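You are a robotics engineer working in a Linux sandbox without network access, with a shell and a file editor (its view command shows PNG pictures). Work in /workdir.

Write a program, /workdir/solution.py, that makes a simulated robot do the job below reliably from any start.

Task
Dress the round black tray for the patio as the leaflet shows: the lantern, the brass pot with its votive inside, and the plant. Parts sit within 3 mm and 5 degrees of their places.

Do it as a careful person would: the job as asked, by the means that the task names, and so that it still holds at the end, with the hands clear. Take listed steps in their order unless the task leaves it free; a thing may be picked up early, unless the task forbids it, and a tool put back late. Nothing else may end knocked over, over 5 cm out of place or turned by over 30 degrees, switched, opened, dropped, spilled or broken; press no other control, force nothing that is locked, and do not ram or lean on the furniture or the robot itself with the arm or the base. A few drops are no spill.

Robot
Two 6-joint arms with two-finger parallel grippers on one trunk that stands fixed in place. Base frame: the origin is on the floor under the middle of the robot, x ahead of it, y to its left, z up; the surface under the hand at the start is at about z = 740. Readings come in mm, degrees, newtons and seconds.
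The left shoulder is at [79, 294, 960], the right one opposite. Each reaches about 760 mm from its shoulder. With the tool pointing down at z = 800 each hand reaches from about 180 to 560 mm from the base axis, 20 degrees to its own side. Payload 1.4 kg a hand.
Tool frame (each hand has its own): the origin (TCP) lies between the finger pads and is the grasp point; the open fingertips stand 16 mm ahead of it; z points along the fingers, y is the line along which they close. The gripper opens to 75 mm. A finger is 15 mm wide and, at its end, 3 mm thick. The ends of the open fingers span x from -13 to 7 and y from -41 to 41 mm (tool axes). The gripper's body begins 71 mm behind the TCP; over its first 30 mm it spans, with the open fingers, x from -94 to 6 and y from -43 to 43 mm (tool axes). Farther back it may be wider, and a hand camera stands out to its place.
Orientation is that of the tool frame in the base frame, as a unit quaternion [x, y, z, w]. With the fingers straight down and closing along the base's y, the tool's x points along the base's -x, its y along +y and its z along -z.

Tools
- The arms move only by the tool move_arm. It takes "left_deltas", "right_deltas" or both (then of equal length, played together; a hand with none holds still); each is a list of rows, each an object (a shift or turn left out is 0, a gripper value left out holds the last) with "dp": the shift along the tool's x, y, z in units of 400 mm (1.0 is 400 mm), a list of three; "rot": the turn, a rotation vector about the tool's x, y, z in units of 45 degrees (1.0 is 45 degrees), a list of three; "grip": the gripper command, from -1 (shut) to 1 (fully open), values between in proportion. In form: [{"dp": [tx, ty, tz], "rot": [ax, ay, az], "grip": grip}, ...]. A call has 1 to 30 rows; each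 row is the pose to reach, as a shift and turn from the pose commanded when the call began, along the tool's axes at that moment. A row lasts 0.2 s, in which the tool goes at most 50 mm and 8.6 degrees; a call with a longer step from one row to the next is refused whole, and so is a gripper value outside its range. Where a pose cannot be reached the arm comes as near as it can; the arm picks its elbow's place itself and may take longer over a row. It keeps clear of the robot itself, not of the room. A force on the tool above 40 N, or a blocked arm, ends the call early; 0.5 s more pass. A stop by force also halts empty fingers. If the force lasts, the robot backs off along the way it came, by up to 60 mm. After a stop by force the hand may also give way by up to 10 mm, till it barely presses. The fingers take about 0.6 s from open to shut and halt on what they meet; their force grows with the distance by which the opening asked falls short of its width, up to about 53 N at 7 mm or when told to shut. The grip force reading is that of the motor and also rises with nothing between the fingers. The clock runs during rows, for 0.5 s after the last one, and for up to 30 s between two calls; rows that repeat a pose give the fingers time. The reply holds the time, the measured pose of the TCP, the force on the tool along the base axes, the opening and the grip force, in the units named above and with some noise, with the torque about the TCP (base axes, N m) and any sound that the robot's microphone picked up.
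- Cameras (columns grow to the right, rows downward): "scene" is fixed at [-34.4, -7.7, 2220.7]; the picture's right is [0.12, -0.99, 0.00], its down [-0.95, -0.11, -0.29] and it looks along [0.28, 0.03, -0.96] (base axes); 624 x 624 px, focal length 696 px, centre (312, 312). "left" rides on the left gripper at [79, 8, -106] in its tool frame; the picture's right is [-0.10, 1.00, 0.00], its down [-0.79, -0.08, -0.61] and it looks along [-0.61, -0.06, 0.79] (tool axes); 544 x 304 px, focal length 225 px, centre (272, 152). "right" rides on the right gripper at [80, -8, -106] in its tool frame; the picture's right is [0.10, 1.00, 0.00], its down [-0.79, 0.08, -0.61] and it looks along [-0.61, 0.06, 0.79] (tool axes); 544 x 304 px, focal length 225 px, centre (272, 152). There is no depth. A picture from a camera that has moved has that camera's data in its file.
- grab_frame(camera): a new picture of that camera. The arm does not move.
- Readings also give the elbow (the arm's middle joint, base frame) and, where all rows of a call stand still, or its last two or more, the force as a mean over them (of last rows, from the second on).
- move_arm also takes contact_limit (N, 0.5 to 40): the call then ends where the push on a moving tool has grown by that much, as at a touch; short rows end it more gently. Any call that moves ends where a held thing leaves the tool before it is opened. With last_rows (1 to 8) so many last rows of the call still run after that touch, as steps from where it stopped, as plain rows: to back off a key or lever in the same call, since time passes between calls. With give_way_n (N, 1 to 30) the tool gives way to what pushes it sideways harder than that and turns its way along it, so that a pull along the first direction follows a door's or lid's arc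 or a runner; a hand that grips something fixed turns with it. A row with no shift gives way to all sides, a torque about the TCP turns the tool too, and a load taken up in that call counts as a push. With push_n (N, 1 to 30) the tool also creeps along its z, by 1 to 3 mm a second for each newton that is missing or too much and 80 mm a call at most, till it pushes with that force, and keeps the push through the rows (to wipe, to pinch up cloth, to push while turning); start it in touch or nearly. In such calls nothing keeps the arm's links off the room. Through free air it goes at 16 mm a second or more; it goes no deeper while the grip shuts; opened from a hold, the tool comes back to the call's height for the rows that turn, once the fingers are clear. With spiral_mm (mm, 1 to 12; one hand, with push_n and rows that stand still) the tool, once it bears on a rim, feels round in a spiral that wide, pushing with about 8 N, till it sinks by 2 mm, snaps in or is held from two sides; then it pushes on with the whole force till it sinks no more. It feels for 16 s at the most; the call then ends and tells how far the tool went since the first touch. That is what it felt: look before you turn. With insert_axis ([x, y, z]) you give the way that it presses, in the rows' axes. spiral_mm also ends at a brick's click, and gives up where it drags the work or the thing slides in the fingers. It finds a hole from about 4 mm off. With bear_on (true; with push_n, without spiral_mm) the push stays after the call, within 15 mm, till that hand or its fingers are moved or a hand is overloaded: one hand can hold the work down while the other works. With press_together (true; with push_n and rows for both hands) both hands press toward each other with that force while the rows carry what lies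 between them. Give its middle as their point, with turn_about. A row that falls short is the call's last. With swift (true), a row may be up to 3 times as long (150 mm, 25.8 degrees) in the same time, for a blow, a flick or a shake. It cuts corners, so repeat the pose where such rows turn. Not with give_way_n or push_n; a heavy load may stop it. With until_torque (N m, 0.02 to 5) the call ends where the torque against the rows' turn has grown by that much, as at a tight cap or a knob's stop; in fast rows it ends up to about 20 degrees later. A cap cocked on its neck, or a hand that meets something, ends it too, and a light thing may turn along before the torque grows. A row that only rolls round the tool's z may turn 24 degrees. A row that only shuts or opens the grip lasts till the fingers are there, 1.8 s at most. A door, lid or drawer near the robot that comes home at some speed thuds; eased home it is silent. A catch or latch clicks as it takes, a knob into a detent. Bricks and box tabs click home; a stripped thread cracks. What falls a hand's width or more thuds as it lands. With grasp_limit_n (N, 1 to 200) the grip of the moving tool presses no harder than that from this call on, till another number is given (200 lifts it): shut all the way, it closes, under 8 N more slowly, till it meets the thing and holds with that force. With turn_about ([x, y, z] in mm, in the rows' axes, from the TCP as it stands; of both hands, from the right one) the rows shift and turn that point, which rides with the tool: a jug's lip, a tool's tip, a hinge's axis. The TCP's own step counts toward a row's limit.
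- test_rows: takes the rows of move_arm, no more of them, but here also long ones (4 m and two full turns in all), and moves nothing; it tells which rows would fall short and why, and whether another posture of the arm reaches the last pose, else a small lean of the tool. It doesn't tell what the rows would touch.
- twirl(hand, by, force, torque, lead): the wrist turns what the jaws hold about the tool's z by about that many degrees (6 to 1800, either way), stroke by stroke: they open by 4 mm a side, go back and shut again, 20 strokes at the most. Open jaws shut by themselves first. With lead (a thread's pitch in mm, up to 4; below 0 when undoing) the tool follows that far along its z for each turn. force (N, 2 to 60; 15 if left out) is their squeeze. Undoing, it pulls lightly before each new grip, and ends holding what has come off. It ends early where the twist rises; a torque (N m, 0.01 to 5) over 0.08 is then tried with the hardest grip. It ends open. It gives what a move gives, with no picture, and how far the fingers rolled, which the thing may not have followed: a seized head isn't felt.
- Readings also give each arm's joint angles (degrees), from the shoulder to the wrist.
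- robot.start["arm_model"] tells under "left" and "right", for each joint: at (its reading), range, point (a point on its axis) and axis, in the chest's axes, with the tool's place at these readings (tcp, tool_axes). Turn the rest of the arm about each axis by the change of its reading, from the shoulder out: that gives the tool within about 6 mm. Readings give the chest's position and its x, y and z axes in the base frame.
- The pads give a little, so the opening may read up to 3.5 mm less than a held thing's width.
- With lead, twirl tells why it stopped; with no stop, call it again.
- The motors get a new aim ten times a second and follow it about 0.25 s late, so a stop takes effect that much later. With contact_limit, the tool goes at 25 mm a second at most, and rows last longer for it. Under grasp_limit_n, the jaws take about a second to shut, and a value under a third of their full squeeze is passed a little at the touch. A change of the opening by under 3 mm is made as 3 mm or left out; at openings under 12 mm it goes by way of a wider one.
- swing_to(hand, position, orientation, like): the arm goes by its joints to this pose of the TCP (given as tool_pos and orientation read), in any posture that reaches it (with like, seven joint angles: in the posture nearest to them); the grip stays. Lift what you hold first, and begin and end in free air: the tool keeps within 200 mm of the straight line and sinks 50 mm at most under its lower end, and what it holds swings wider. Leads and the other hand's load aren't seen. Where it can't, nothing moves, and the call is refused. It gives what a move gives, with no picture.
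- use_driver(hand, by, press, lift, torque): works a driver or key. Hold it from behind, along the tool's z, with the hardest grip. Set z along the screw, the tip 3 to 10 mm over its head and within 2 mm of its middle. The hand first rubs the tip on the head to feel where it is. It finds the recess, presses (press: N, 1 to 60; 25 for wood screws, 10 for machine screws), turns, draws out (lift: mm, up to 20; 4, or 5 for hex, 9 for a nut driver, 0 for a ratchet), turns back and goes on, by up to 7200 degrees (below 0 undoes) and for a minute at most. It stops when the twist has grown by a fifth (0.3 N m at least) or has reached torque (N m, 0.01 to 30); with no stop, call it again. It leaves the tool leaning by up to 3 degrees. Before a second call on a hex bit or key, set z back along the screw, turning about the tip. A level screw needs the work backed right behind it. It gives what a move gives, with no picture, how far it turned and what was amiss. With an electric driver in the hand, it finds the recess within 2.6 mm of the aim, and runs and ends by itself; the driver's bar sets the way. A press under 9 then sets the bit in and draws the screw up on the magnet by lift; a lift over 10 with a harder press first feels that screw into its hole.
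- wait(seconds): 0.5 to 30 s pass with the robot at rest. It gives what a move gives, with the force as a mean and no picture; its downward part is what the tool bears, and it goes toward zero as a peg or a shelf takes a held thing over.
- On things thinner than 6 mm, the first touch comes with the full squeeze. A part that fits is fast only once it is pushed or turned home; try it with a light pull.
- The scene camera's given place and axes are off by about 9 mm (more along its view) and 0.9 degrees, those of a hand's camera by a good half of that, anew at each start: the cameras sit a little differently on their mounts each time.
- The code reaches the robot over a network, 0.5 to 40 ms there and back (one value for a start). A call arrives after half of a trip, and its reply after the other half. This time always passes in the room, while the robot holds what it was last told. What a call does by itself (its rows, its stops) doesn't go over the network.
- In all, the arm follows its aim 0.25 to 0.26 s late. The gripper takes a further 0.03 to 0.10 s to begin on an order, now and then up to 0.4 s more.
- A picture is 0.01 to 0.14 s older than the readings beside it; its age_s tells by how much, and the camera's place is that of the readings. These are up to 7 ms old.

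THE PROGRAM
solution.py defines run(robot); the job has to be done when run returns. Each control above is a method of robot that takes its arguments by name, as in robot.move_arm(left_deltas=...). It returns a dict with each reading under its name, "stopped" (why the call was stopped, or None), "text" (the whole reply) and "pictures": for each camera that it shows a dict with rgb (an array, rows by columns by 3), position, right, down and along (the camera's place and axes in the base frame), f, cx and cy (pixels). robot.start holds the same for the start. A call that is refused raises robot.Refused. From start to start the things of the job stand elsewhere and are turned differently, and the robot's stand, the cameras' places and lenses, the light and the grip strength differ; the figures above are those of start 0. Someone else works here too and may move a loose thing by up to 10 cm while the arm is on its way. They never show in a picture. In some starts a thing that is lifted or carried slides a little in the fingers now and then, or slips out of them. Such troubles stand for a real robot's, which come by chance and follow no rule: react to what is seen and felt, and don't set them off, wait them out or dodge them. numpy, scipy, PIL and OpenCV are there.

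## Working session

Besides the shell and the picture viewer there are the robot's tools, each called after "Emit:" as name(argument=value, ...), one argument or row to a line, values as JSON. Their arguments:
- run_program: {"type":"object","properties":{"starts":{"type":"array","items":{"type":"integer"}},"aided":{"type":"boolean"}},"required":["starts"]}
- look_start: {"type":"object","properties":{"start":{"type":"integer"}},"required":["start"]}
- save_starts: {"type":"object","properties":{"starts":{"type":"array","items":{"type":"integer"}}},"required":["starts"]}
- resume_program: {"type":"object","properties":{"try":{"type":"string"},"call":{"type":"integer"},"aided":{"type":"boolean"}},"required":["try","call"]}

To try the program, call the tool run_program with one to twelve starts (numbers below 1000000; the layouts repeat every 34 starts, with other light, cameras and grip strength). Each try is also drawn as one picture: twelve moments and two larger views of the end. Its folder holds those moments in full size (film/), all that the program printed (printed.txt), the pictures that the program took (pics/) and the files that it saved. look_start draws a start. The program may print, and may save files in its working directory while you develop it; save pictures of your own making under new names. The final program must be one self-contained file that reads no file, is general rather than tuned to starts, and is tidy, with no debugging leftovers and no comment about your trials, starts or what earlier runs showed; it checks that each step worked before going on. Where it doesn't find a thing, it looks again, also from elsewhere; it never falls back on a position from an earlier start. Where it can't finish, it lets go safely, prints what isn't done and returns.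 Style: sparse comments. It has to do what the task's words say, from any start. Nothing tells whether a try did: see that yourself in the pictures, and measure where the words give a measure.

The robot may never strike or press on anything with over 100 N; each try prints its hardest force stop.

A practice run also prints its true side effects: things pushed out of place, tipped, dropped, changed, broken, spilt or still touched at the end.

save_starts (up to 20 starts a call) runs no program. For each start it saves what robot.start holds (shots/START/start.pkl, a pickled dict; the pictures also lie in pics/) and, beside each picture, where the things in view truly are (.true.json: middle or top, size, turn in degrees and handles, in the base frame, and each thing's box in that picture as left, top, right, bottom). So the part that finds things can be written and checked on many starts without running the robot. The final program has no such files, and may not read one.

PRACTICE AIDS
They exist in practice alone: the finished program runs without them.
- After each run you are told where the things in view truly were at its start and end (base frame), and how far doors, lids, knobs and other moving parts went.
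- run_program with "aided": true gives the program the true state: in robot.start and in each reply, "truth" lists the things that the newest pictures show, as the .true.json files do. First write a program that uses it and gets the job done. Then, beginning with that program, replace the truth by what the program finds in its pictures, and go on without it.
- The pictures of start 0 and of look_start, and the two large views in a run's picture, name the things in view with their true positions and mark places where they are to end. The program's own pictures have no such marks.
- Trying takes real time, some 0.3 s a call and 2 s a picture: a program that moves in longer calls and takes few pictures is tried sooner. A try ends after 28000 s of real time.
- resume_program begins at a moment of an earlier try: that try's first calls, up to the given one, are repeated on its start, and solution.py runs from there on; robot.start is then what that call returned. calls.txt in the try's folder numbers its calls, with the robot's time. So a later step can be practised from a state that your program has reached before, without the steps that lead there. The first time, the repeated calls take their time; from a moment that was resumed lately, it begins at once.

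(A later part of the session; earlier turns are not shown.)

```bash
cd /workdir; cat src/h_sprigs.py src/i_job.py; cat build.py ed.py lg.sh; cat dev/hooks.py dev/harness.py dev/fake.py dev/exp_plant.py
```

```text
# ---------------------------------------------------------------- sprigs

SPRIG_DEPTH = 34.


class Gardener(Hands):
    """Sprigs are planted with a slanted grip on their leaves, while the other hand watches."""

    def holes(self):
        """The planter's holes as seats, the farthest first."""
        seats = [Seat(self.planter, hole - [0, 0, SPRIG_DEPTH], SPRIG_DEPTH, SPRIG_DEPTH + 22) for hole in HOLES]
        return sorted(seats, key=lambda seat: -seat.spot() @ [2, 1, 0])

    def beds(self, arm, sprig):
        """Free places on the table from which a sprig is easily taken for planting, with their costs."""
        x, y, heading = grid(np.arange(-120, 200, 40.), np.arange(-450, -190, 40.), np.arange(0, 360, 20) * RAD)
        beds = shift(*(self.tray.spot() + np.c_[x, y, 22.5 + 0 * x]).T) @ spin(Z, heading) @ spin(Y, np.pi / 2) @ shift(z=-LEAVES)
        skin = carry(beds, sprig.shape.skin)
        room = np.min([shape.distance(carry(inverse(T), skin)).min(1) for shape, T in self.solids([sprig])], 0)
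        beds, room = beds[room > 15], room[room > 15]
        cost = self.stand_cost(arm, beds @ HOLDS['sprig'].grasps[1][0], 60, OPEN, sprig) + 3 * np.maximum(1 - room / 50, 0)
        best = np.argsort(cost)[:min(120, np.isfinite(cost).sum())]
        return beds[best], cost[best]

    def rearrangement(self, arm, sprig):
        """The cost, hold, grasp and final tool pose of the best way to lay a sprig out better."""
        beds, bed_cost = self.beds(arm, sprig)
        options = [(np.inf, None, None, None)]
        for hold in (BY_LEAVES, BY_STEM) if len(beds) else ():
            for grasp, dislike in hold.grasps:
                taking = self.take_cost(arm, sprig, hold, grasp)
                if np.isfinite(taking).any():
                    tools = np.vstack([beds @ grasp, beds @ spin(Z, np.pi) @ grasp])
                    leaving = self.stand_cost(arm, tools, hold.depth + 20, hold.width + 14, sprig) + np.tile(bed_cost, 2)
                    options.append((taking.min() + leaving.min() + dislike, hold, AROUND[taking.argmin()] @ grasp, tools[leaving.argmin()]))
        return min(options, key=lambda option: option[0])

    def lay_down(self, arm, sprig, hold, tool):
        self.go(arm, arm.solve(shift(z=25) @ tool))
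        middle = (tool @ sprig.T @ [0, 0, LEAVES, 1])[:3]
        arm.glide(shift(z=TABLE + 22 - middle[Z]) @ tool, 2., touching=True)
        self.let_go(arm, sprig, hold)
        sprig.loosen((8, 8, 1), (1, 1, 3))

    def lookouts(self, arm, tool, mouth):
        """Readings for the other arm to watch a hole from, from two sides if there is room."""
        watcher, now = self.other(arm), arm.q
        probes = mouth + np.array([[0, 0, 2], [0, 0, 14], [0, 0, 30]])
        arm.q = arm.solve(self.aim(arm, tool, mouth + [0, 0, 3]))
        posts = [list(itertools.islice(self.viewpoints(watcher, probes, 175, 48, bearing * RAD, row=70), 4)) for bearing in (60, 200, 135)]
        arm.q = now
        return [some for some in posts if some]

    def plant(self, arm, sprig, seat):
        watcher, tool = self.other(arm), self.approach(arm, sprig, seat)

        def mouth():
            return seat.spot() + [0, 0, SPRIG_DEPTH]

        aside = 7 * unit((mouth() - self.planter.spot()) * [1, 1, 0])
        posts = self.lookouts(arm, tool, mouth())
        self.go(arm, arm.solve(self.aim(arm, tool, mouth() + aside + [0, 0, 32])))
        sprig.loosen(1, 3, arm.tool()[:3, 3])
        self.look(arm, self.planter, sprig)
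        for some in posts:
            self.go_to_any(watcher, some)
            self.look(watcher, self.planter, sprig)
            dbg('over', sprig.spot() - mouth(), sprig.tilt() / RAD)
        for step in (aside + [0, 0, 12], [0, 0, 6], [0, 0, 3], [0, 0, -6], [0, 0, -16]):
            arm.glide(self.aim(arm, tool, mouth() + step), 1.2, touching=step[Z] < 0)
            sprig.loosen(.2, .7, arm.tool()[:3, 3])
            self.look(watcher, self.planter, sprig)
            dbg('over', sprig.spot() - mouth(), sprig.tilt() / RAD)
        sprig.hand_to(None)
        arm.grip(50)
        sprig.put(shift(*seat.spot()), sigmas((1, 1, 3), 3))
        arm.glide(arm.tool() @ shift(z=-45), 4.)
        self.look(watcher, self.planter, sprig)
        dbg('planted', sprig.spot() - mouth(), sprig.tilt() / RAD)
        self.park(watcher)


# ---------------------------------------------------------------- the job

FLOOR = 5.


class Job(Gardener):

    def __init__(self, robot):
        super().__init__(robot)
        tray, pot, base, sleeve = (self.parts[name] for name in ('tray', 'pot', 'lantern base', 'sleeve'))
        self.seats = {'planter': Seat(tray, (8.2, -84.9, FLOOR)), 'pot': Seat(tray, (-76.5, 35.8, FLOOR)),
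                      'lantern base': Seat(tray, (69.9, 48.1, FLOOR)),
                      'votive': Seat(pot, (0, 0, 5), 7.5, 57), 'candle': Seat(base, (0, 0, 7), 20.5),
                      'sleeve': Seat(base, (0, 0, 7), 8.5, 90),
                      'pot lid': Seat(pot, (0, 0, 54.7), 7), 'lantern lid': Seat(sleeve, (0, 0, 142.7), 7)}

    def survey(self, arm, spots, distance=400):
        views = []
        for x, y, slant in spots:
            self.view_from(arm, np.array([x, y, TABLE]), distance, slant, row=75, lowest=990, through=self.known())
            views.append(self.look(arm))
        return views

    def calibrate(self, arm):
        """Looks at the tray from several sides."""
        views = []
        for slant, twist in ((20, 0), (10, 55), (28, -50)):
            spot = np.array([400, 45 + 40 * arm.side, TABLE]) if self.tray.T is None else self.tray.spot()
            self.view_from(arm, spot, 370, slant, twist=twist * arm.side * RAD, row=95, lowest=975, through=self.known())
            views.append(self.look(arm))
            if self.tray.T is None:
                self.find(self.tray, views[-1:])
        if self.tray.T is None:
            raise Trouble('the tray was not found')
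        self.learn_wood(views)
        return views

    def explore(self):
        self.park(self.right)
        views = []
        for arm in self.arms:
            near = self.calibrate(arm)
            s = arm.side
            views += near[:1] + self.survey(arm, ((660, 150 * s, 30), (630, 380 * s + 40, 25), (440, 440 * s + 40, 5), (430, 240 * s + 40, 5), (270, 360 * s + 40, 0)))
            self.park(arm)
        for name in ('leaflet', 'planter', 'sleeve', 'pot', 'lantern base', 'lantern lid', 'pot lid', 'candle', 'votive', 'block'):
            self.find(self.parts[name], views)
        self.find_sprigs(views[len(views) // 2:], self.sprigs)

    def nearest_arm(self, spot):
        return min(self.arms, key=lambda arm: norm(arm.shoulder - spot) + 2000 * bool(arm.held))

    def search(self, thing, arm):
        """Looks for a lost thing: around where it last was, then over the whole table."""
        last, thing.T = None if thing.T is None else thing.spot(), None
        views = []
        self.park(self.other(arm))
        for dx, dy in ((0, 0), (70, 70), (-70, -70), (70, -70), (-70, 70)) if last is not None else ():
            views += self.survey(arm, [(last[X] + dx, last[Y] + dy, 5)], 330)
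            if len(views) > 1 and (self.find(thing, views, near=last) or self.find(thing, views, TABLE + FLOOR, last)):
                return
        raise Trouble(f'the {thing.name} was not found')

    def inspect(self, thing, arm):
        """Looks at a thing from close by, and finds it again if it has gone."""
        for slant in (20, 5, 35):
            if thing.T is None or thing.missed:
                self.search(thing, arm)
            self.park(self.other(arm))
            self.view_from(arm, thing.spot() + [0, 0, thing.shape.height], 210, slant, through=[thing])
            if self.sighted(self.look(arm, thing), thing):
                return
        raise Trouble(f'the {thing.name} cannot be made out')

    def fit_part(self, name):
        thing, seat = self.parts[name], self.seats[name]
        for attempt in range(4):
            try:
                self.inspect(thing, self.choose(thing, seat, self.arms)[1])
                _, arm, grasp = self.choose(thing, seat, self.arms)
                self.park(self.other(arm))
                self.take(arm, thing, HOLDS[name], grasp)
                break
            except Trouble as trouble:
                dbg('TROUBLE', trouble)
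                arm.glide(shift(z=40) @ arm.tool(), 5)
        self.lower(arm, thing, seat)
        self.let_go(arm, thing, HOLDS[name])
        dbg('placed', name, thing.spot() - seat.spot(), thing.tilt() / RAD)
import glob,re,sys
def source(): return ''.join(open(f).read() for f in sorted(glob.glob('/workdir/src/*.py')))
def dev():
    s=source();open('/workdir/dev/prog.py','w').write(s+'\n\n'+open('/workdir/dev/hooks.py').read())
if __name__=='__main__': dev()
def sub(f,a,b):
    import glob
    f=glob.glob(f'/workdir/src/{f}_*.py')[0] if len(f)==1 else f
    s=open(f).read();assert s.count(a)==1,(f,s.count(a),a);open(f,'w').write(s.replace(a,b))
#!/bin/bash
# lg.sh run [pattern]
grep -v "^    \[" runs/$1*/log.txt | grep -E "${2:-choose|gripped|lifted|over|down|placed|TROUBLE|find|moved|CUT|Error|END}" | cut -c1-${3:-190}
# dev hooks: logging + overlays
import pickle as _pk, os as _os, sys as _sys, time as _time
np.set_printoptions(precision=2,suppress=True,linewidth=220)
class DBG: out=_sys.stdout; level=1; n=0; draw=True; dir='.'; call=0; keep=[]; truth=[]
def dbg(*a,level=1):
    if level<=DBG.level or DBG.out is not _sys.stdout: print(('' if level==1 else '    ')+f'[{DBG.call}]',*[round(float(x),2) if isinstance(x,(float,np.floating)) else x for x in a],file=DBG.out,flush=True)
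def overlay(job,view,z=2):
    im=cv2.resize(view.rgb,None,fx=z,fy=z,interpolation=cv2.INTER_CUBIC);cam=view.camera
    for t in job.known():
        f=view.fits.get(t);T=inverse(cam)@t.pose()
        if f is None: continue
        col=(0,255,0) if f.match>.45 else (255,0,0)
        for p,d in zip(pixels(carry(T,f.edges[:,:3])),f.d): cv2.circle(im,tuple(((p+.5)*z*8-4).astype(int)),5,col if abs(d)<.9 else (255,0,255),-1,cv2.LINE_AA,3)
    return im
def dbg_view(job,view,when,first=()):
    if when=='before': DBG.n+=1;return
    dbg('look',DBG.n,view.arm.name,' '.join(f"{t.name[:3]}{t.name[-1]}:{f.count}/{f.match*100:.0f}" for t,f in view.fits.items() if f))
    o=''
    for t in first:
        if t.T is None: continue
        c=(t.pose()@[0,0,t.shape.height/2,1])[:3];m=[x for x in DBG.truth if x['name'].endswith(t.name)]
        if m: x=min(m,key=lambda x:norm(c-x['centre']));o+=f" | {t.name} true {np.array(x['centre']).astype(int)} t{x['tilt']} y{x['yaw']:.0f} err {np.round(c-x['centre'],1)} t{t.tilt()/RAD:.1f}"
    if o: dbg('   ',o)
    if DBG.draw: cv2.imwrite(f'{DBG.dir}/v{DBG.n:03d}.jpg',overlay(job,view)[...,::-1],[1,90])
import sys,pickle,traceback,time,os,json
import numpy as np
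class Proxy:
    def __init__(s,robot,DBG):
        s.r=robot;s.start=robot.start;s.Refused=robot.Refused;s.log=[('start',{},robot.start)];s.D=DBG;s.seen=[];s.note(robot.start)
    def note(s,r):
        new=r.get('truth') or []
        s.seen=[t for t in s.seen if not any(t['name']==x['name'] and ('sprig' != t['name'][-5:] or np.linalg.norm(np.subtract(t['centre'],x['centre']))<25) for x in new)]+list(new)
        s.D.truth=s.seen
    def __getattr__(s,n):
        if n.startswith('__'): raise AttributeError(n)
        def f(**k):
            r=getattr(s.r,n)(**k);s.D.call+=1;s.log.append((n,k,r))
            if n=='grab_frame': s.note(r)
            return r
        return f
def snapshot(job,name):
    r=job.robot;job.robot=None;pickle.dump(job,open(name,'wb'));job.robot=r
def harness(robot,P,body):
    P.DBG.out=open('log.txt','w');r=Proxy(robot,P.DBG);t=time.process_time()
    try: body(r)
    except Exception:
        print(traceback.format_exc()[-600:]);P.dbg(traceback.format_exc())
    P.dbg('END cpu',time.process_time()-t,'calls',P.DBG.call)
    pickle.dump(r.log,open('log.pkl','wb'))
def report(P,job,truth=None):
    truth=truth or P.DBG.truth
    for t in job.known():
        c=(t.pose()@[0,0,t.shape.height/2,1])[:3] if t.name!='leaflet' else (t.pose()@[96,0,132,1])[:3]
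        m=[x for x in truth if x['name'].endswith(t.name)]
        if m:
            x=min(m,key=lambda x:np.linalg.norm(c-x['centre']));z=t.pose()[:3,2]
            yaw=np.arctan2(z[1],z[0]) if t.name=='sprig' else np.arctan2(*t.pose()[1::-1,0])
            P.dbg('REP',t.name,c,'err',c-x['centre'],'tilt',t.tilt()/P.RAD,x['tilt'],'yaw',yaw/P.RAD,x['yaw'])
    P.dbg('unknown',[t.name for t in [*job.parts.values(),*job.sprigs] if t.T is None])
class Replay:
    """replays a logged run, as long as the calls are of the same kind"""
    class Refused(Exception): pass
    def __init__(s,d): s.log=pickle.load(open(d+'/log.pkl','rb'));s.start=s.log[0][2];s.k=0
    def __getattr__(s,n):
        if n.startswith('__'): raise AttributeError(n)
        def f(**k):
            s.k+=1;assert s.log[s.k][0]==n,(s.k,n);return s.log[s.k][2]
        return f
def load(P,r,run,call):
    job=pickle.load(open(f'/workdir/runs/{run}/job{call}.pkl','rb'));job.robot=r;P.DBG.call=call
    for t in [*job.parts.values(),*job.sprigs]: t.shape=P.SHAPES[t.name]
    fresh=object.__new__(P.Job);r0=pickle.load(open(f'/workdir/shots/0/start.pkl','rb'))
    class R: start=r0
    fresh.__init__(R)
    for k,v in vars(fresh).items():
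        if not hasattr(job,k): setattr(job,k,v)
    for a,b in zip([*job.arms,*job.parts.values(),*job.sprigs],[*fresh.arms,*fresh.parts.values(),*fresh.sprigs]):
        for k,v in vars(b).items():
            if not hasattr(a,k): setattr(a,k,v)
    for n,s in fresh.seats.items(): s.host=job.parts[s.host.name];job.seats[n]=s
    return job
# kinematic stand-in for planning tests
import pickle,json,numpy as np
from prog import *
class Fake:
    class Refused(Exception): pass
    def __init__(s,i):
        s.start=pickle.load(open(f'/workdir/shots/{i}/start.pkl','rb'));s.calls=0;s.rows=0
        s.truth={(t['name'],tuple(t['centre'])):t for c in('scene','left','right') for t in json.load(open(f'/workdir/shots/{i}/pics/000_{c}.true.json'))['things']}.values()
def fake_job(i,cls=None):
    r=Fake(i);j=(cls or Job)(r)
    for a in j.arms:
        def play(path,opening=None,touching=False,hold=1,a=a):
            assert np.isfinite(path).all()
            a.q=path[-1];r.calls+=1+len(path)//29;r.rows+=len(path)
            if opening is not None: a.width=a.opening=opening
        def grip(o,n=200,a=a):
            near=min(j.known(),key=lambda t:np.linalg.norm((t.pose()@[0,0,t.shape.height,1])[:3]-a.tool()[:3,3])+100*(t.name not in HOLDS))
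            a.opening=o;a.width=o or j.cur.width;r.calls+=1
        a.play=play;a.grip=grip
    k=0
    for t in r.truth:
        n=[n for n in j.parts if t['name'].endswith(n)]
        c=np.array(t['centre'])
        if n and n[0]!='leaflet': j.parts[n[0]].put(shift(c[0],c[1],740)@spin(Z,t['yaw']*RAD*(n[0] in ('planter','block'))),sigmas(1,1))
        elif n: j.parts['leaflet'].put(shift(c[0],c[1],740)@spin(Z,(t['yaw']+90)*RAD)@shift(-96.5),sigmas(1,1))
        elif t['name']=='boxwood sprig':
            ax=circle(np.sin(t['tilt']*RAD),np.cos(t["tilt"]*RAD),(t["yaw"]-90)*RAD);j.sprigs[k].put(along(ax,c-69*ax),sigmas(1,1));k+=1
    if j.parts['leaflet'].T is None: j.parts['leaflet'].put(shift(*j.tray.spot()+[225,10,0]),sigmas(1,1))
    if j.parts['block'].T is None: j.parts['block'].put(shift(*j.tray.spot()+[60,-405,0]),sigmas(1,1))
    def look(arm,*a):
        class V: fits={t:Fit(None,None,100,1) for t in j.known()}
        r.calls+=1;return V
    j.look=look
    tk=j.take
    def take(arm,t,hold,g): j.cur=hold;tk(arm,t,hold,g)
    j.take=take
    for a in j.arms: a.q=PARKED*[a.side,1,1,1,1,1]
    return j
def why(j,arm,q,opening,ignore=()):
    if not np.isfinite(q).all(): return 'far'
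    if not within(q,2*RAD): return 'lim'+str(np.round(q/RAD))
    c,r,T=arm.balls(q,opening);o=[((c[:,2]-r).min()-TABLE,'table',(c[:,2]-r).argmin())]
    names={id(s):n for n,s in SHAPES.items()}
    for sh,th in j.solids([arm.held,*ignore]):
        d=sh.distance(carry(inverse(th),c))-r;o.append((d.min(),names.get(id(sh),'zone/slab'),d.argmin()))
    d=POST.distance(c[8:]-arm.shoulder+[0,0,70])-r[8:];o.append((d.min(),'post',d.argmin()+8))
    big=r>=15;d=norm(c[8:][big[8:],None]-c[None,:4],axis=-1)-r[8:][big[8:],None]-38;o.append((d.min(),'own',d.min(1).argmin()))
    return [(round(a,1),b,int(k)) for a,b,k in sorted(o)[:2]]
import sys; sys.path.insert(0,'/workdir/dev')
import prog as P, harness as H
from prog import *
def run(robot):
    def body(r):
        job=H.load(P,r,'012_start0',234);arm=job.right
        job.park(job.left)
        todo=list(job.sprigs)
        def inspect(s):
            for k in range(2):
                job.view_from(arm,(s.pose()@[0,0,60,1])[:3],210,10+20*k,through=[s]);v=job.look(arm,s)
                if k==0 and not job.sighted(v,s): job.find_sprigs([v],[s])
        for seat in job.holes():
            c,s=min([(job.choose(s,seat,[arm])[0],s) for s in todo],key=lambda x:x[0])
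            if not c<7:
                s=min(todo,key=lambda s:job.rearrangement(arm,s)[0]);inspect(s)
                c,hold,g,tool=job.rearrangement(arm,s);dbg('rearrange',c,hold is BY_STEM)
                job.take(arm,s,hold,g);job.lay_down(arm,s,hold,tool)
            inspect(s)
            g=job.choose(s,seat,[arm])[2]
            job.take(arm,s,HOLDS['sprig'],g);H.snapshot(job,f'job{P.DBG.call}.pkl')
            job.plant(arm,s,seat);todo.remove(s);H.snapshot(job,f'job{P.DBG.call}.pkl')
        job.park(arm)
    H.harness(robot,P,body)
```

```bash
cd /workdir; ls runs/017_start0 runs/017_start0/film | head -60; ./lg.sh 017 | head -80; cat start0/pics/000_scene.true.json 2>/dev/null | head -50; cat tools_m.py
```

```text
runs/017_start0:
calls.txt
film
film.png
job250.pkl
job275.pkl
job292.pkl
job318.pkl
job355.pkl
job378.pkl
job414.pkl
job430.pkl
log.pkl
log.txt
pics
printed.txt
solution.py
v001.jpg
v002.jpg
v003.jpg
v004.jpg
v005.jpg
v006.jpg
v007.jpg
v008.jpg
v009.jpg
v010.jpg
v011.jpg
v012.jpg
v013.jpg
v014.jpg
v015.jpg
v016.jpg
v017.jpg
v018.jpg
v019.jpg
v020.jpg
v021.jpg
v022.jpg
v023.jpg
v024.jpg
v025.jpg
v026.jpg
v027.jpg
v028.jpg
v029.jpg
v030.jpg
v031.jpg
v032.jpg
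v033.jpg
v034.jpg
v035.jpg
v036.jpg
v037.jpg
v038.jpg
v039.jpg
v040.jpg
v041.jpg
v042.jpg
v043.jpg
[235] choose sprig None inf pitch None
[235] choose sprig None inf pitch None
[235] choose sprig right 5.72 pitch 69.0
[235] choose sprig right 0.48 pitch 55.0
[239] choose sprig right 0.5 pitch 55.0
[247] gripped sprig 36.7
[250] lifted sprig 36.5 [ 0.31  0.49  1.48 -0.21 -0.35  0.41]
[256] over [ 7.09  3.52 33.04] 0.76
[259] over [ 7.01  3.18 32.91] 0.74
[261] over [ 6.77  3.01 32.95] 0.86
[263] over [ 6.62  5.46 13.72] 0.6
[265] over [-0.96  2.83  6.18] 0.36
[267] over [0.29 1.33 4.01] 0.33
[269] over [ 0.36 -0.33 -6.15] 0.18
[271] over [  0.02   0.06 -14.9 ] 0.07
[275] choose sprig None inf pitch None
[275] choose sprig None inf pitch None
[275] choose sprig right 6.15 pitch 69.0
[280] choose sprig right 6.1 pitch 69.0
[289] gripped sprig 36.1
[292] lifted sprig 36.1 [ 1.08 -1.07  1.82  0.17  0.45 -0.61]
[298] over [ 8.6  -2.47 36.72] 1.72
[301] over [ 6.47 -5.85 33.03] 0.17
[303] over [ 5.67 -6.45 32.13] 0.22
[305] over [ 8.14 -4.76 13.33] 1.42
[307] over [0.79 0.28 6.16] 0.4
[309] over [-0.54  0.82  3.96] 0.14
[311] over [ 2.7   1.44 -2.58] 0.94
[313] over [ 3.67  5.37 -3.67] 0.79
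[318] choose sprig None inf pitch None
[318] choose sprig None inf pitch None
[330] gripped sprig 5.5
[333] lifted sprig 5.5 [-1.09  1.12 -1.98 -0.16 -0.17 -0.33]
[343] choose sprig right 1.22 pitch 48.0
[352] gripped sprig 37.8
[355] lifted sprig 37.8 [ 0.37 -0.2   0.23  0.19  0.15  0.08]
[360] over [-6.64  1.11 29.41] 0.99
[362] over [-4.44  2.58 27.6 ] 1.09
[364] over [-4.43  2.55 27.66] 1.15
[366] over [-4.04  3.53 12.95] 0.82
[368] over [0.48 0.51 7.73] 0.63
[370] over [-0.33  0.94  3.8 ] 0.1
[372] over [ 0.19  0.24 -4.9 ] 0.24
[374] over [ -0.47   0.2  -15.93] 0.21
[378] choose sprig None inf pitch None
[391] gripped sprig 5.5
[394] lifted sprig 5.5 [ 2.51 -0.03  1.37 -0.02  0.25 -0.31]
[403] choose sprig right 5.08 pitch 55.0
[411] gripped sprig 37.2
[414] lifted sprig 37.2 [ 1.99 -0.1   0.44 -0.06  0.34 -0.03]
[419] over [-3.68 -4.19 12.04] 0.42
[421] over [ 0.33 -0.92  5.89] 0.13
[423] over [0.83 0.67 3.26] 0.25
[425] over [ 0.33  0.15 -5.53] 0.14
[427] over [  0.51   0.36 -15.46] 0.26
[432] END cpu 20.42 calls 432
from PIL import Image
import sys
def mont(files,out,cols,scale=1.0,crop=None):
    ims=[Image.open(f).convert('RGB') for f in files]
    if crop: ims=[i.crop(crop) for i in ims]
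    if scale!=1: ims=[i.resize((int(i.width*scale),int(i.height*scale)),Image.LANCZOS) for i in ims]
    w=max(i.width for i in ims);h=max(i.height for i in ims)
    M=Image.new('RGB',(w*cols,h*((len(ims)+cols-1)//cols)))
    for k,i in enumerate(ims): M.paste(i,((k%cols)*w,(k//cols)*h))
    M.save(out)
```

View /workdir/start0/pics/000_scene.png

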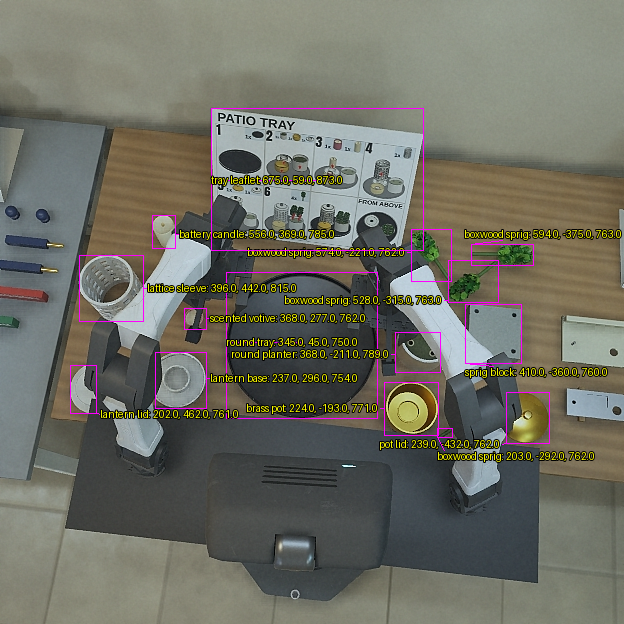

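```bash
cd /workdir; cat tab.py; python tab.py 2>&1 | head -60; cat t14.py t19.py t23.py; ls tmp | head -80
```

```text
import json,pickle,numpy as np
for i in range(40):
    s=pickle.load(open(f'shots/{i}/start.pkl','rb'))
    T={}
    for c in ['scene','left','right']:
        for t in json.load(open(f'shots/{i}/pics/000_{c}.true.json'))['things']:
            T[(t['name'],tuple(t['centre']))]=t
    p=s['pictures']['scene']
    o=f"{i} cam{np.round(p['position']).astype(int).tolist()} f{p['f']:.0f} "
    sh={'round tray':'T','lantern base':'B','battery candle':'C','lattice sleeve':'S','lantern lid':'LL','brass pot':'P','scented votive':'V','pot lid':'PL','round planter':'R','sprig block':'K','tray leaflet':'F','boxwood sprig':'s'}
    for (n,c),t in T.items():
        o+=f"{sh.get(n,n)}({c[0]:.0f},{c[1]:.0f}"+(f",{t['foot_top_z'][0]:.0f}" if n=='round tray' else '')+(f",{c[2]:.0f},t{t['tilt']}" if n=='boxwood sprig' and (t['tilt']!=90) else '')+(f",{t['yaw']:.0f}°" if n in('round tray','tray leaflet','boxwood sprig') else '')+") "
    print(o)
0 cam[-34, -8, 2221] f696 T(345,45,740,-90°) B(237,296) C(556,369) S(396,442) LL(202,462) P(224,-193) V(368,277) PL(239,-432) R(368,-211) s(594,-375,6°) s(574,-221,127°) s(203,-292,39°) s(528,-315,-135°) K(410,-360) F(675,59,-91°) 
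1 cam[256, 867, 1437] f680 T(443,54,740,-91°) B(298,307) C(500,277) S(545,404) LL(286,465) P(299,-192) V(427,396) PL(300,-413) R(691,-277) s(446,-246,108°) s(536,-154,-86°) s(430,-465,116°) s(656,-466,-140°) face panel(330,-620) panel rest(330,-620) K(460,-360) 
2 cam[-50, -56, 2241] f666 T(338,-26,740,0°) B(239,254) C(402,330) S(569,349) LL(283,460) P(244,-311) V(376,192) PL(209,-465) R(405,-260) s(568,-281,34°) s(532,-402,-136°) s(334,-510,1°) s(529,-506,-91°) K(410,-410) F(672,-2,-89°) 
3 cam[178, 871, 1468] f567 T(431,102,740,-91°) B(423,347) C(538,384) S(488,506) LL(315,521) P(326,-154) V(649,435) PL(312,-298) R(493,-151) s(773,-304,23°) s(671,-107,765,t89,164°) s(468,-412,-97°) s(326,-405,-15°) face panel(380,-570) panel rest(380,-570) K(510,-310) 
4 cam[233, -48, 1924] f476 T(474,-41,740,-95°) B(351,216) C(460,206) S(662,261) LL(365,397) P(301,-309) V(491,280) PL(332,-474) R(490,-305) s(515,-485,-47°) s(632,-304,-153°) s(690,-458,174°) s(628,-519,-17°) K(507,-465) 
5 cam[53, -751, 1906] f692 T(433,91,740,-90°) B(356,339) C(496,315) S(576,528) LL(351,501) P(367,-156) V(565,300) PL(349,-294) R(505,-160) s(743,-167,40°) s(664,-319,-68°) s(361,-408,43°) s(612,-155,4°) K(510,-310) 
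6 cam[-249, 611, 1946] f784 T(351,7,740,-88°) B(275,256) C(359,456) S(425,356) LL(219,402) P(215,-257) V(541,225) PL(253,-406) R(416,-257) s(300,-510,46°) s(518,-344,51°) s(230,-521,-149°) s(570,-478,104°) K(410,-410) day plate(385,620) time plate(320,645) 
7 cam[130, 10, 1909] f542 T(406,144,740,-90°) B(303,437) C(463,392) S(458,547) LL(311,607) P(284,-117) V(661,447) PL(295,-260) R(446,-103) s(642,-126,-122°) s(590,-331,170°) s(318,-370,126°) s(610,-240,-130°) face panel(330,-520) panel rest(330,-520) K(460,-260) 
8 cam[-428, 1220, 1974] f857 T(347,86,740,-92°) B(265,358) C(425,308) S(447,462) LL(272,527) P(230,-182) V(553,561) PL(254,-366) R(405,-160) s(536,-118,27°) s(534,-339,-142°) s(565,-233,-107°) s(390,-443,-82°) K(404,-342) face panel(280,-570) panel rest(280,-570) 
9 cam[168, 28, 1860] f449 T(418,31,740,-90°) B(364,282) C(469,245) S(668,427) LL(399,444) P(370,-222) V(551,299) PL(306,-354) R(501,-223) s(512,-451,78°) s(352,-455,113°) s(733,-309,13°) s(648,-251,-107°) face panel(380,-620) panel rest(380,-620) letterbox hatch(520,-620) 
10 cam[101, 689, 2010] f747 T(464,-11,740,-89°) B(399,237) C(572,282) S(503,423) LL(336,417) P(307,-270) V(579,199) PL(363,-401) R(478,-264) s(765,-230,105°) s(649,-483,104°) s(637,-265,-155°) s(375,-508,-63°) face panel(380,-670) panel rest(380,-670) K(510,-410) 
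11 cam[-894, -1745, 1649] f857 T(359,-62,740,-88°) B(237,196) C(434,166) S(512,330) LL(341,339) P(270,-310) V(514,151) PL(242,-459) R(405,-310) s(503,-260,17°) s(738,-259,-55°) s(575,-555,-171°) s(466,-558,64°) face panel(280,-720) panel rest(280,-720) K(410,-460) 
12 cam[136, 1160, 1732] f800 T(439,154,740,-86°) B(363,412) C(638,525) S(517,521) LL(327,562) P(325,-109) V(553,368) PL(311,-250) R(491,-116) s(699,-191,-112°) s(377,-375,69°) s(423,-280,169°) s(712,-95,-81°) face panel(380,-520) panel rest(380,-520) K(510,-260) 
13 cam[175, -72, 1877] f517 T(389,90,740,-97°) B(288,352) C(407,317) S(528,412) LL(338,507) P(282,-158) V(599,519) PL(313,-382) R(455,-160) s(624,-167,118°) s(416,-230,779,t69,-107°) s(630,-297,177°) s(558,-374,-3°) face panel(330,-570) panel rest(330,-570) time plate(370,745) 
14 cam[186, 209, 1877] f474 T(414,1,740,-2°) B(285,253) C(407,310) S(619,394) LL(255,411) P(310,-253) V(453,223) PL(293,-404) R(463,-254) s(356,-513,91°) s(703,-391,59°) s(749,-158,152°) s(733,-255,-29°) face panel(330,-670) panel rest(330,-670) K(431,-399) 
15 cam[71, -30, 1899] f534 T(367,38,740,-93°) B(241,297) C(364,468) S(467,366) LL(253,464) P(261,-212) V(358,275) PL(233,-349) R(405,-210) s(253,-466,-132°) s(639,-348,27°) s(514,-265,-36°) s(414,-444,-74°) face panel(280,-620) panel rest(280,-620) letterbox hatch(420,-620) 
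16 cam[201, 231, 1889] f482 T(445,45,740,-90°) B(358,301) C(493,256) S(643,416) LL(336,447) P(331,-191) V(490,343) PL(340,-366) R(499,-214) s(525,-385,-29°) s(653,-201,-143°) s(629,-466,-89°) s(649,-317,53°) face panel(380,-620) panel rest(380,-620) K(510,-360) 
17 cam[-559, 794, 2244] f857 T(362,92,740,2°) B(285,334) C(468,586) S(491,465) LL(291,482) P(233,-153) V(393,323) PL(252,-383) R(405,-160) s(304,-263,-71°) s(558,-167,-112°) s(474,-402,-92°) s(548,-307,-168°) face panel(280,-570) letterbox hatch(420,-570) panel rest(280,-570) 
18 cam[119, -212, 1878] f466 T(434,48,740,-179°) B(312,295) C(488,313) S(526,473) LL(293,465) P(293,-237) V(587,313) PL(330,-366) R(439,-212) s(336,-465,-62°) s(429,-453,46°) s(591,-205,-177°) s(587,-332,-65°) K(460,-360) 
19 cam[-6, 992, 1159] f760 T(376,137,740,-88°) B(227,402) C(364,399) S(416,578) LL(233,547) P(226,-106) V(444,401) PL(251,-259) R(405,-110) s(531,-283,-30°) s(438,-219,815,t2,-94°) s(624,-121,125°) s(434,-372,-86°) face panel(280,-520) panel rest(280,-520) letterbox hatch(420,-520) 
20 cam[-466, -1999, 1721] f857 T(362,-13,740,-90°) B(286,244) C(425,198) S(529,418) LL(249,397) P(265,-280) V(499,267) PL(227,-450) R(405,-260) s(354,-507,-58°) s(502,-205,170°) s(628,-366,22°) s(550,-493,-90°) K(410,-410) F(677,6,-84°) 
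21 cam[-96, 600, 2008] f729 T(445,45,740,-90°) B(378,304) C(532,360) S(512,475) LL(359,450) P(343,-228) V(663,330) PL(310,-430) R(479,-211) s(465,-445,51°) s(700,-225,-14°) s(753,-401,26°) s(670,-452,16°) face panel(380,-620) panel rest(380,-620) K(510,-360) 
22 cam[-591, 1703, 2119] f857 T(395,95,740,-90°) B(282,351) C(408,333) S(529,444) LL(304,525) P(269,-139) V(538,335) PL(286,-390) R(459,-160) s(281,-273,97°) s(672,-179,-113°) s(446,-416,-95°) s(641,-351,98°) face panel(330,-570) panel rest(330,-570) letterbox hatch(470,-570) 
23 cam[23, -924, 1770] f747 T(463,62,740,-90°) B(364,303) C(544,335) S(526,452) LL(373,442) P(341,-204) V(474,274) PL(325,-348) R(496,-187) s(466,-466,83°) s(782,-289,43°) s(354,-462,-47°) s(591,-344,169°) face panel(380,-620) panel rest(380,-620) K(506,-347) 
24 cam[-47, -743, 1970] f750 T(384,57,740,-89°) B(249,302) C(475,307) S(602,412) LL(253,459) P(215,-229) V(401,430) PL(250,-401) R(495,-202) s(392,-274,-94°) s(641,-327,-54°) s(379,-463,-106°) s(386,-193,35°) K(410,-360) letterbox hatch(420,-620) face panel(280,-620) 
25 cam[18, -14, 1472] f320 T(324,-47,740,-88°) B(245,200) C(499,273) S(385,223) LL(238,359) P(250,-309) V(509,378) PL(244,-523) R(398,-311) s(509,-538,91°) s(601,-423,-64°) s(389,-559,44°) s(507,-294,-129°) F(612,-21,-88°) K(410,-460) 
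26 cam[148, 794, 1407] f708 T(436,6,740,-91°) B(356,259) C(529,212) S(537,422) LL(265,407) P(292,-253) V(487,287) PL(292,-486) R(455,-260) s(349,-365,10°) s(681,-311,-120°) s(623,-439,-102°) s(432,-521,-116°) face panel(330,-670) panel rest(330,-670) K(460,-410) 
27 cam[56, 26, 1927] f502 T(338,-65,740,-89°) B(260,207) C(397,214) S(486,364) LL(281,355) P(224,-340) V(444,143) PL(224,-482) R(405,-310) s(413,-504,138°) s(439,-416,815,t4,-77°) s(551,-335,-31°) s(586,-531,-40°) K(407,-466) face panel(280,-720) panel rest(280,-720) 
28 cam[59, 913, 1214] f666 T(364,39,740,-86°) B(277,305) C(489,311) S(402,455) LL(215,443) P(222,-235) V(409,339) PL(220,-398) R(405,-218) s(544,-339,-97°) s(344,-442,-106°) s(445,-473,100°) s(641,-186,-136°) K(418,-353) face panel(280,-620) panel rest(280,-620) 
29 cam[104, 280, 1846] f472 T(324,-9,740,-92°) B(224,245) C(335,305) S(498,379) LL(216,413) P(228,-260) V(519,199) PL(244,-399) R(382,-265) s(269,-519,-110°) s(524,-414,158°) s(493,-207,-174°) s(450,-450,815,t0,-90°) K(410,-410) F(698,6,-94°) 
30 cam[36, -927, 1140] f599 T(345,45,740,-90°) B(212,311) C(497,429) S(403,307) LL(286,472) P(227,-211) V(553,293) PL(222,-348) R(371,-214) s(344,-355,-32°) s(453,-321,815,t3,-90°) s(386,-467,-55°) s(641,-369,-53°) K(410,-360) F(680,-6,-85°) 
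31 cam[78, 289, 1888] f508 T(395,145,740,-90°) B(292,409) C(462,368) S(519,515) LL(314,568) P(303,-122) V(548,399) PL(304,-293) R(453,-120) s(598,-325,-4°) s(636,-223,-135°) s(686,-138,-162°) s(552,-445,10°) face panel(330,-520) panel rest(330,-520) letterbox hatch(470,-520) 
32 cam[124, -259, 1860] f568 T(437,-22,740,92°) B(316,235) C(448,211) S(618,359) LL(324,409) P(293,-275) V(572,194) PL(286,-408) R(452,-271) s(559,-469,-143°) s(700,-347,-56°) s(421,-489,156°) s(280,-508,139°) K(439,-443) F(746,-18,-89°) 
33 cam[125, 824, 1499] f513 T(443,87,740,-91°) B(293,337) C(598,406) S(472,511) LL(278,498) P(283,-163) V(424,315) PL(266,-301) R(450,-167) s(676,-183,162°) s(442,-418,121°) s(420,-263,93°) s(626,-139,-44°) face panel(330,-570) panel rest(330,-570) K(460,-310) 
34 cam[-309, 1874, 2004] f857 T(345,45,740,-90°) B(237,296) C(556,369) S(396,442) LL(202,462) P(224,-193) V(368,277) PL(239,-432) R(368,-211) s(594,-375,6°) s(574,-221,127°) s(203,-292,39°) s(528,-315,-135°) K(410,-360) F(675,59,-91°) 
35 cam[198, 286, 1878] f567 T(443,54,740,-91°) B(298,307) C(500,277) S(545,404) LL(286,465) P(299,-192) V(426,396) PL(300,-413) R(691,-277) s(447,-246,108°) s(536,-154,-86°) s(430,-465,116°) s(656,-465,-139°) face panel(330,-620) panel rest(330,-620) K(460,-360) 
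36 cam[62, 216, 1881] f521 T(338,-26,740,0°) B(239,254) C(402,330) S(569,349) LL(283,460) P(244,-311) V(376,192) PL(209,-465) R(405,-260) s(568,-281,34°) s(532,-402,-136°) s(334,-510,1°) s(529,-506,-91°) K(410,-410) face panel(280,-670) panel rest(280,-670) 
37 cam[118, 555, 1743] f549 T(431,102,740,-91°) B(423,347) C(538,384) S(488,506) LL(315,521) P(326,-154) V(649,435) PL(312,-298) R(493,-151) s(773,-304,23°) s(671,-107,765,t89,164°) s(468,-412,-97°) s(326,-405,-15°) face panel(380,-570) panel rest(380,-570) time plate(420,745) 
38 cam[-218, -1218, 2081] f857 T(474,-41,740,-95°) B(351,216) C(460,206) S(662,261) LL(365,397) P(301,-309) V(491,280) PL(332,-474) R(490,-305) s(515,-485,-47°) s(632,-304,-153°) s(690,-458,174°) s(628,-519,-17°) face panel(380,-720) K(507,-465) panel rest(380,-720) 
39 cam[210, -94, 1870] f549 T(433,90,740,-90°) B(356,339) C(496,315) S(577,528) LL(351,501) P(367,-156) V(565,300) PL(349,-294) R(505,-160) s(743,-167,40°) s(664,-319,-68°) s(361,-408,43°) s(612,-155,4°) face panel(380,-570) panel rest(380,-570) time plate(420,745) 
import sys,time;sys.path.insert(0,'/workdir/dev')
import build;build.dev()
from fake import *
import prog
DBG.level=0
for i in eval(sys.argv[1]):
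    j=fake_job(i);t=time.time();o=''
    ch=j.choose
    def choose(*a):
        global o
        c,arm,g=ch(*a);o+=f' {a[0].name[:2]}{a[0].name[-1]}:{arm.name[0]}{np.arcsin(-g[2,0])/RAD:.0f}';return c,arm,g
    j.choose=choose
    for n in j.seats:
        try: j.fit_part(n)
        except Trouble as e:
            o+=f' [{n}: {e}]'
            if j.parts[n].holder: j.parts[n].hand_to(None)
            j.parts[n].T=shift(*j.seats[n].spot())
            for a in j.arms: a.q=PARKED*[a.side,1,1,1,1,1]
    print(i,j.robot.calls,j.robot.rows,round(time.time()-t),o,flush=True)
import sys,time;sys.path.insert(0,'/workdir/dev')
import build;build.dev()
from fake import *
DBG.level=0
for i in eval(sys.argv[1]):
    j=fake_job(i);t=time.time();o='';arm=j.right
    for n,s in j.seats.items(): j.parts[n].T=shift(*s.spot())
    todo=[s for s in j.sprigs if s.T is not None]
    for seat in j.holes():
        opts=[(j.choose(s,seat,[arm]),s) for s in todo]
        (c,_,g),s=min(opts,key=lambda x:x[0][0])
        o+=f' | {np.isfinite([x[0][0] for x in opts]).sum()}/{len(todo)} '
        if not c<9:
            (c2,hold,g2,tool),s=min([(j.rearrangement(arm,s),s) for s in todo],key=lambda x:x[0][0])
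            o+=f"R{'L' if hold is BY_LEAVES else 'S'}{c2:.0f} "
            if hold is None: o+=str(s.spot())+str(s.pose()[:3,2]);s.T=shift(*seat.spot());todo.remove(s);continue
            try: j.take(arm,s,hold,g2);j.lay_down(arm,s,hold,tool)
            except Trouble as e: o+=str(e);s.hand_to(None)
            c,_,g=j.choose(s,seat,[arm])
        if g is not None:
            o+=f'b{np.arccos(-g[2,2])/RAD:.0f} c{c:.1f}'
            try:
                j.take(arm,s,HOLDS['sprig'],g);j.plant(arm,s,seat)
            except Trouble as e: o+=str(e);s.hand_to(None)
        else: o+='NOSEAT'
        s.T=shift(*seat.spot());todo.remove(s)
    print(i,round(time.time()-t),o,flush=True)
import sys,time;sys.path.insert(0,'/workdir/dev')
import build;build.dev()
from fake import *
DBG.level=0
for i in range(34):
    j=fake_job(i);o=''
    for n,s in j.seats.items():
        t=j.parts[n]
        if t.T is None: o+=f' {n}?';t.T=shift(*s.spot());continue
        c,arm,g=j.choose(t,s,j.arms)
        if c>3: o+=f' {n}:{c:.1f}{t.spot()[:2]}'
        t.T=shift(*s.spot())
    print(i,o,flush=True)
job250.pkl
job275.pkl
job292.pkl
job318.pkl
job355.pkl
job378.pkl
job414.pkl
job430.pkl
log.pkl
log.txt
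views017.pkl
```

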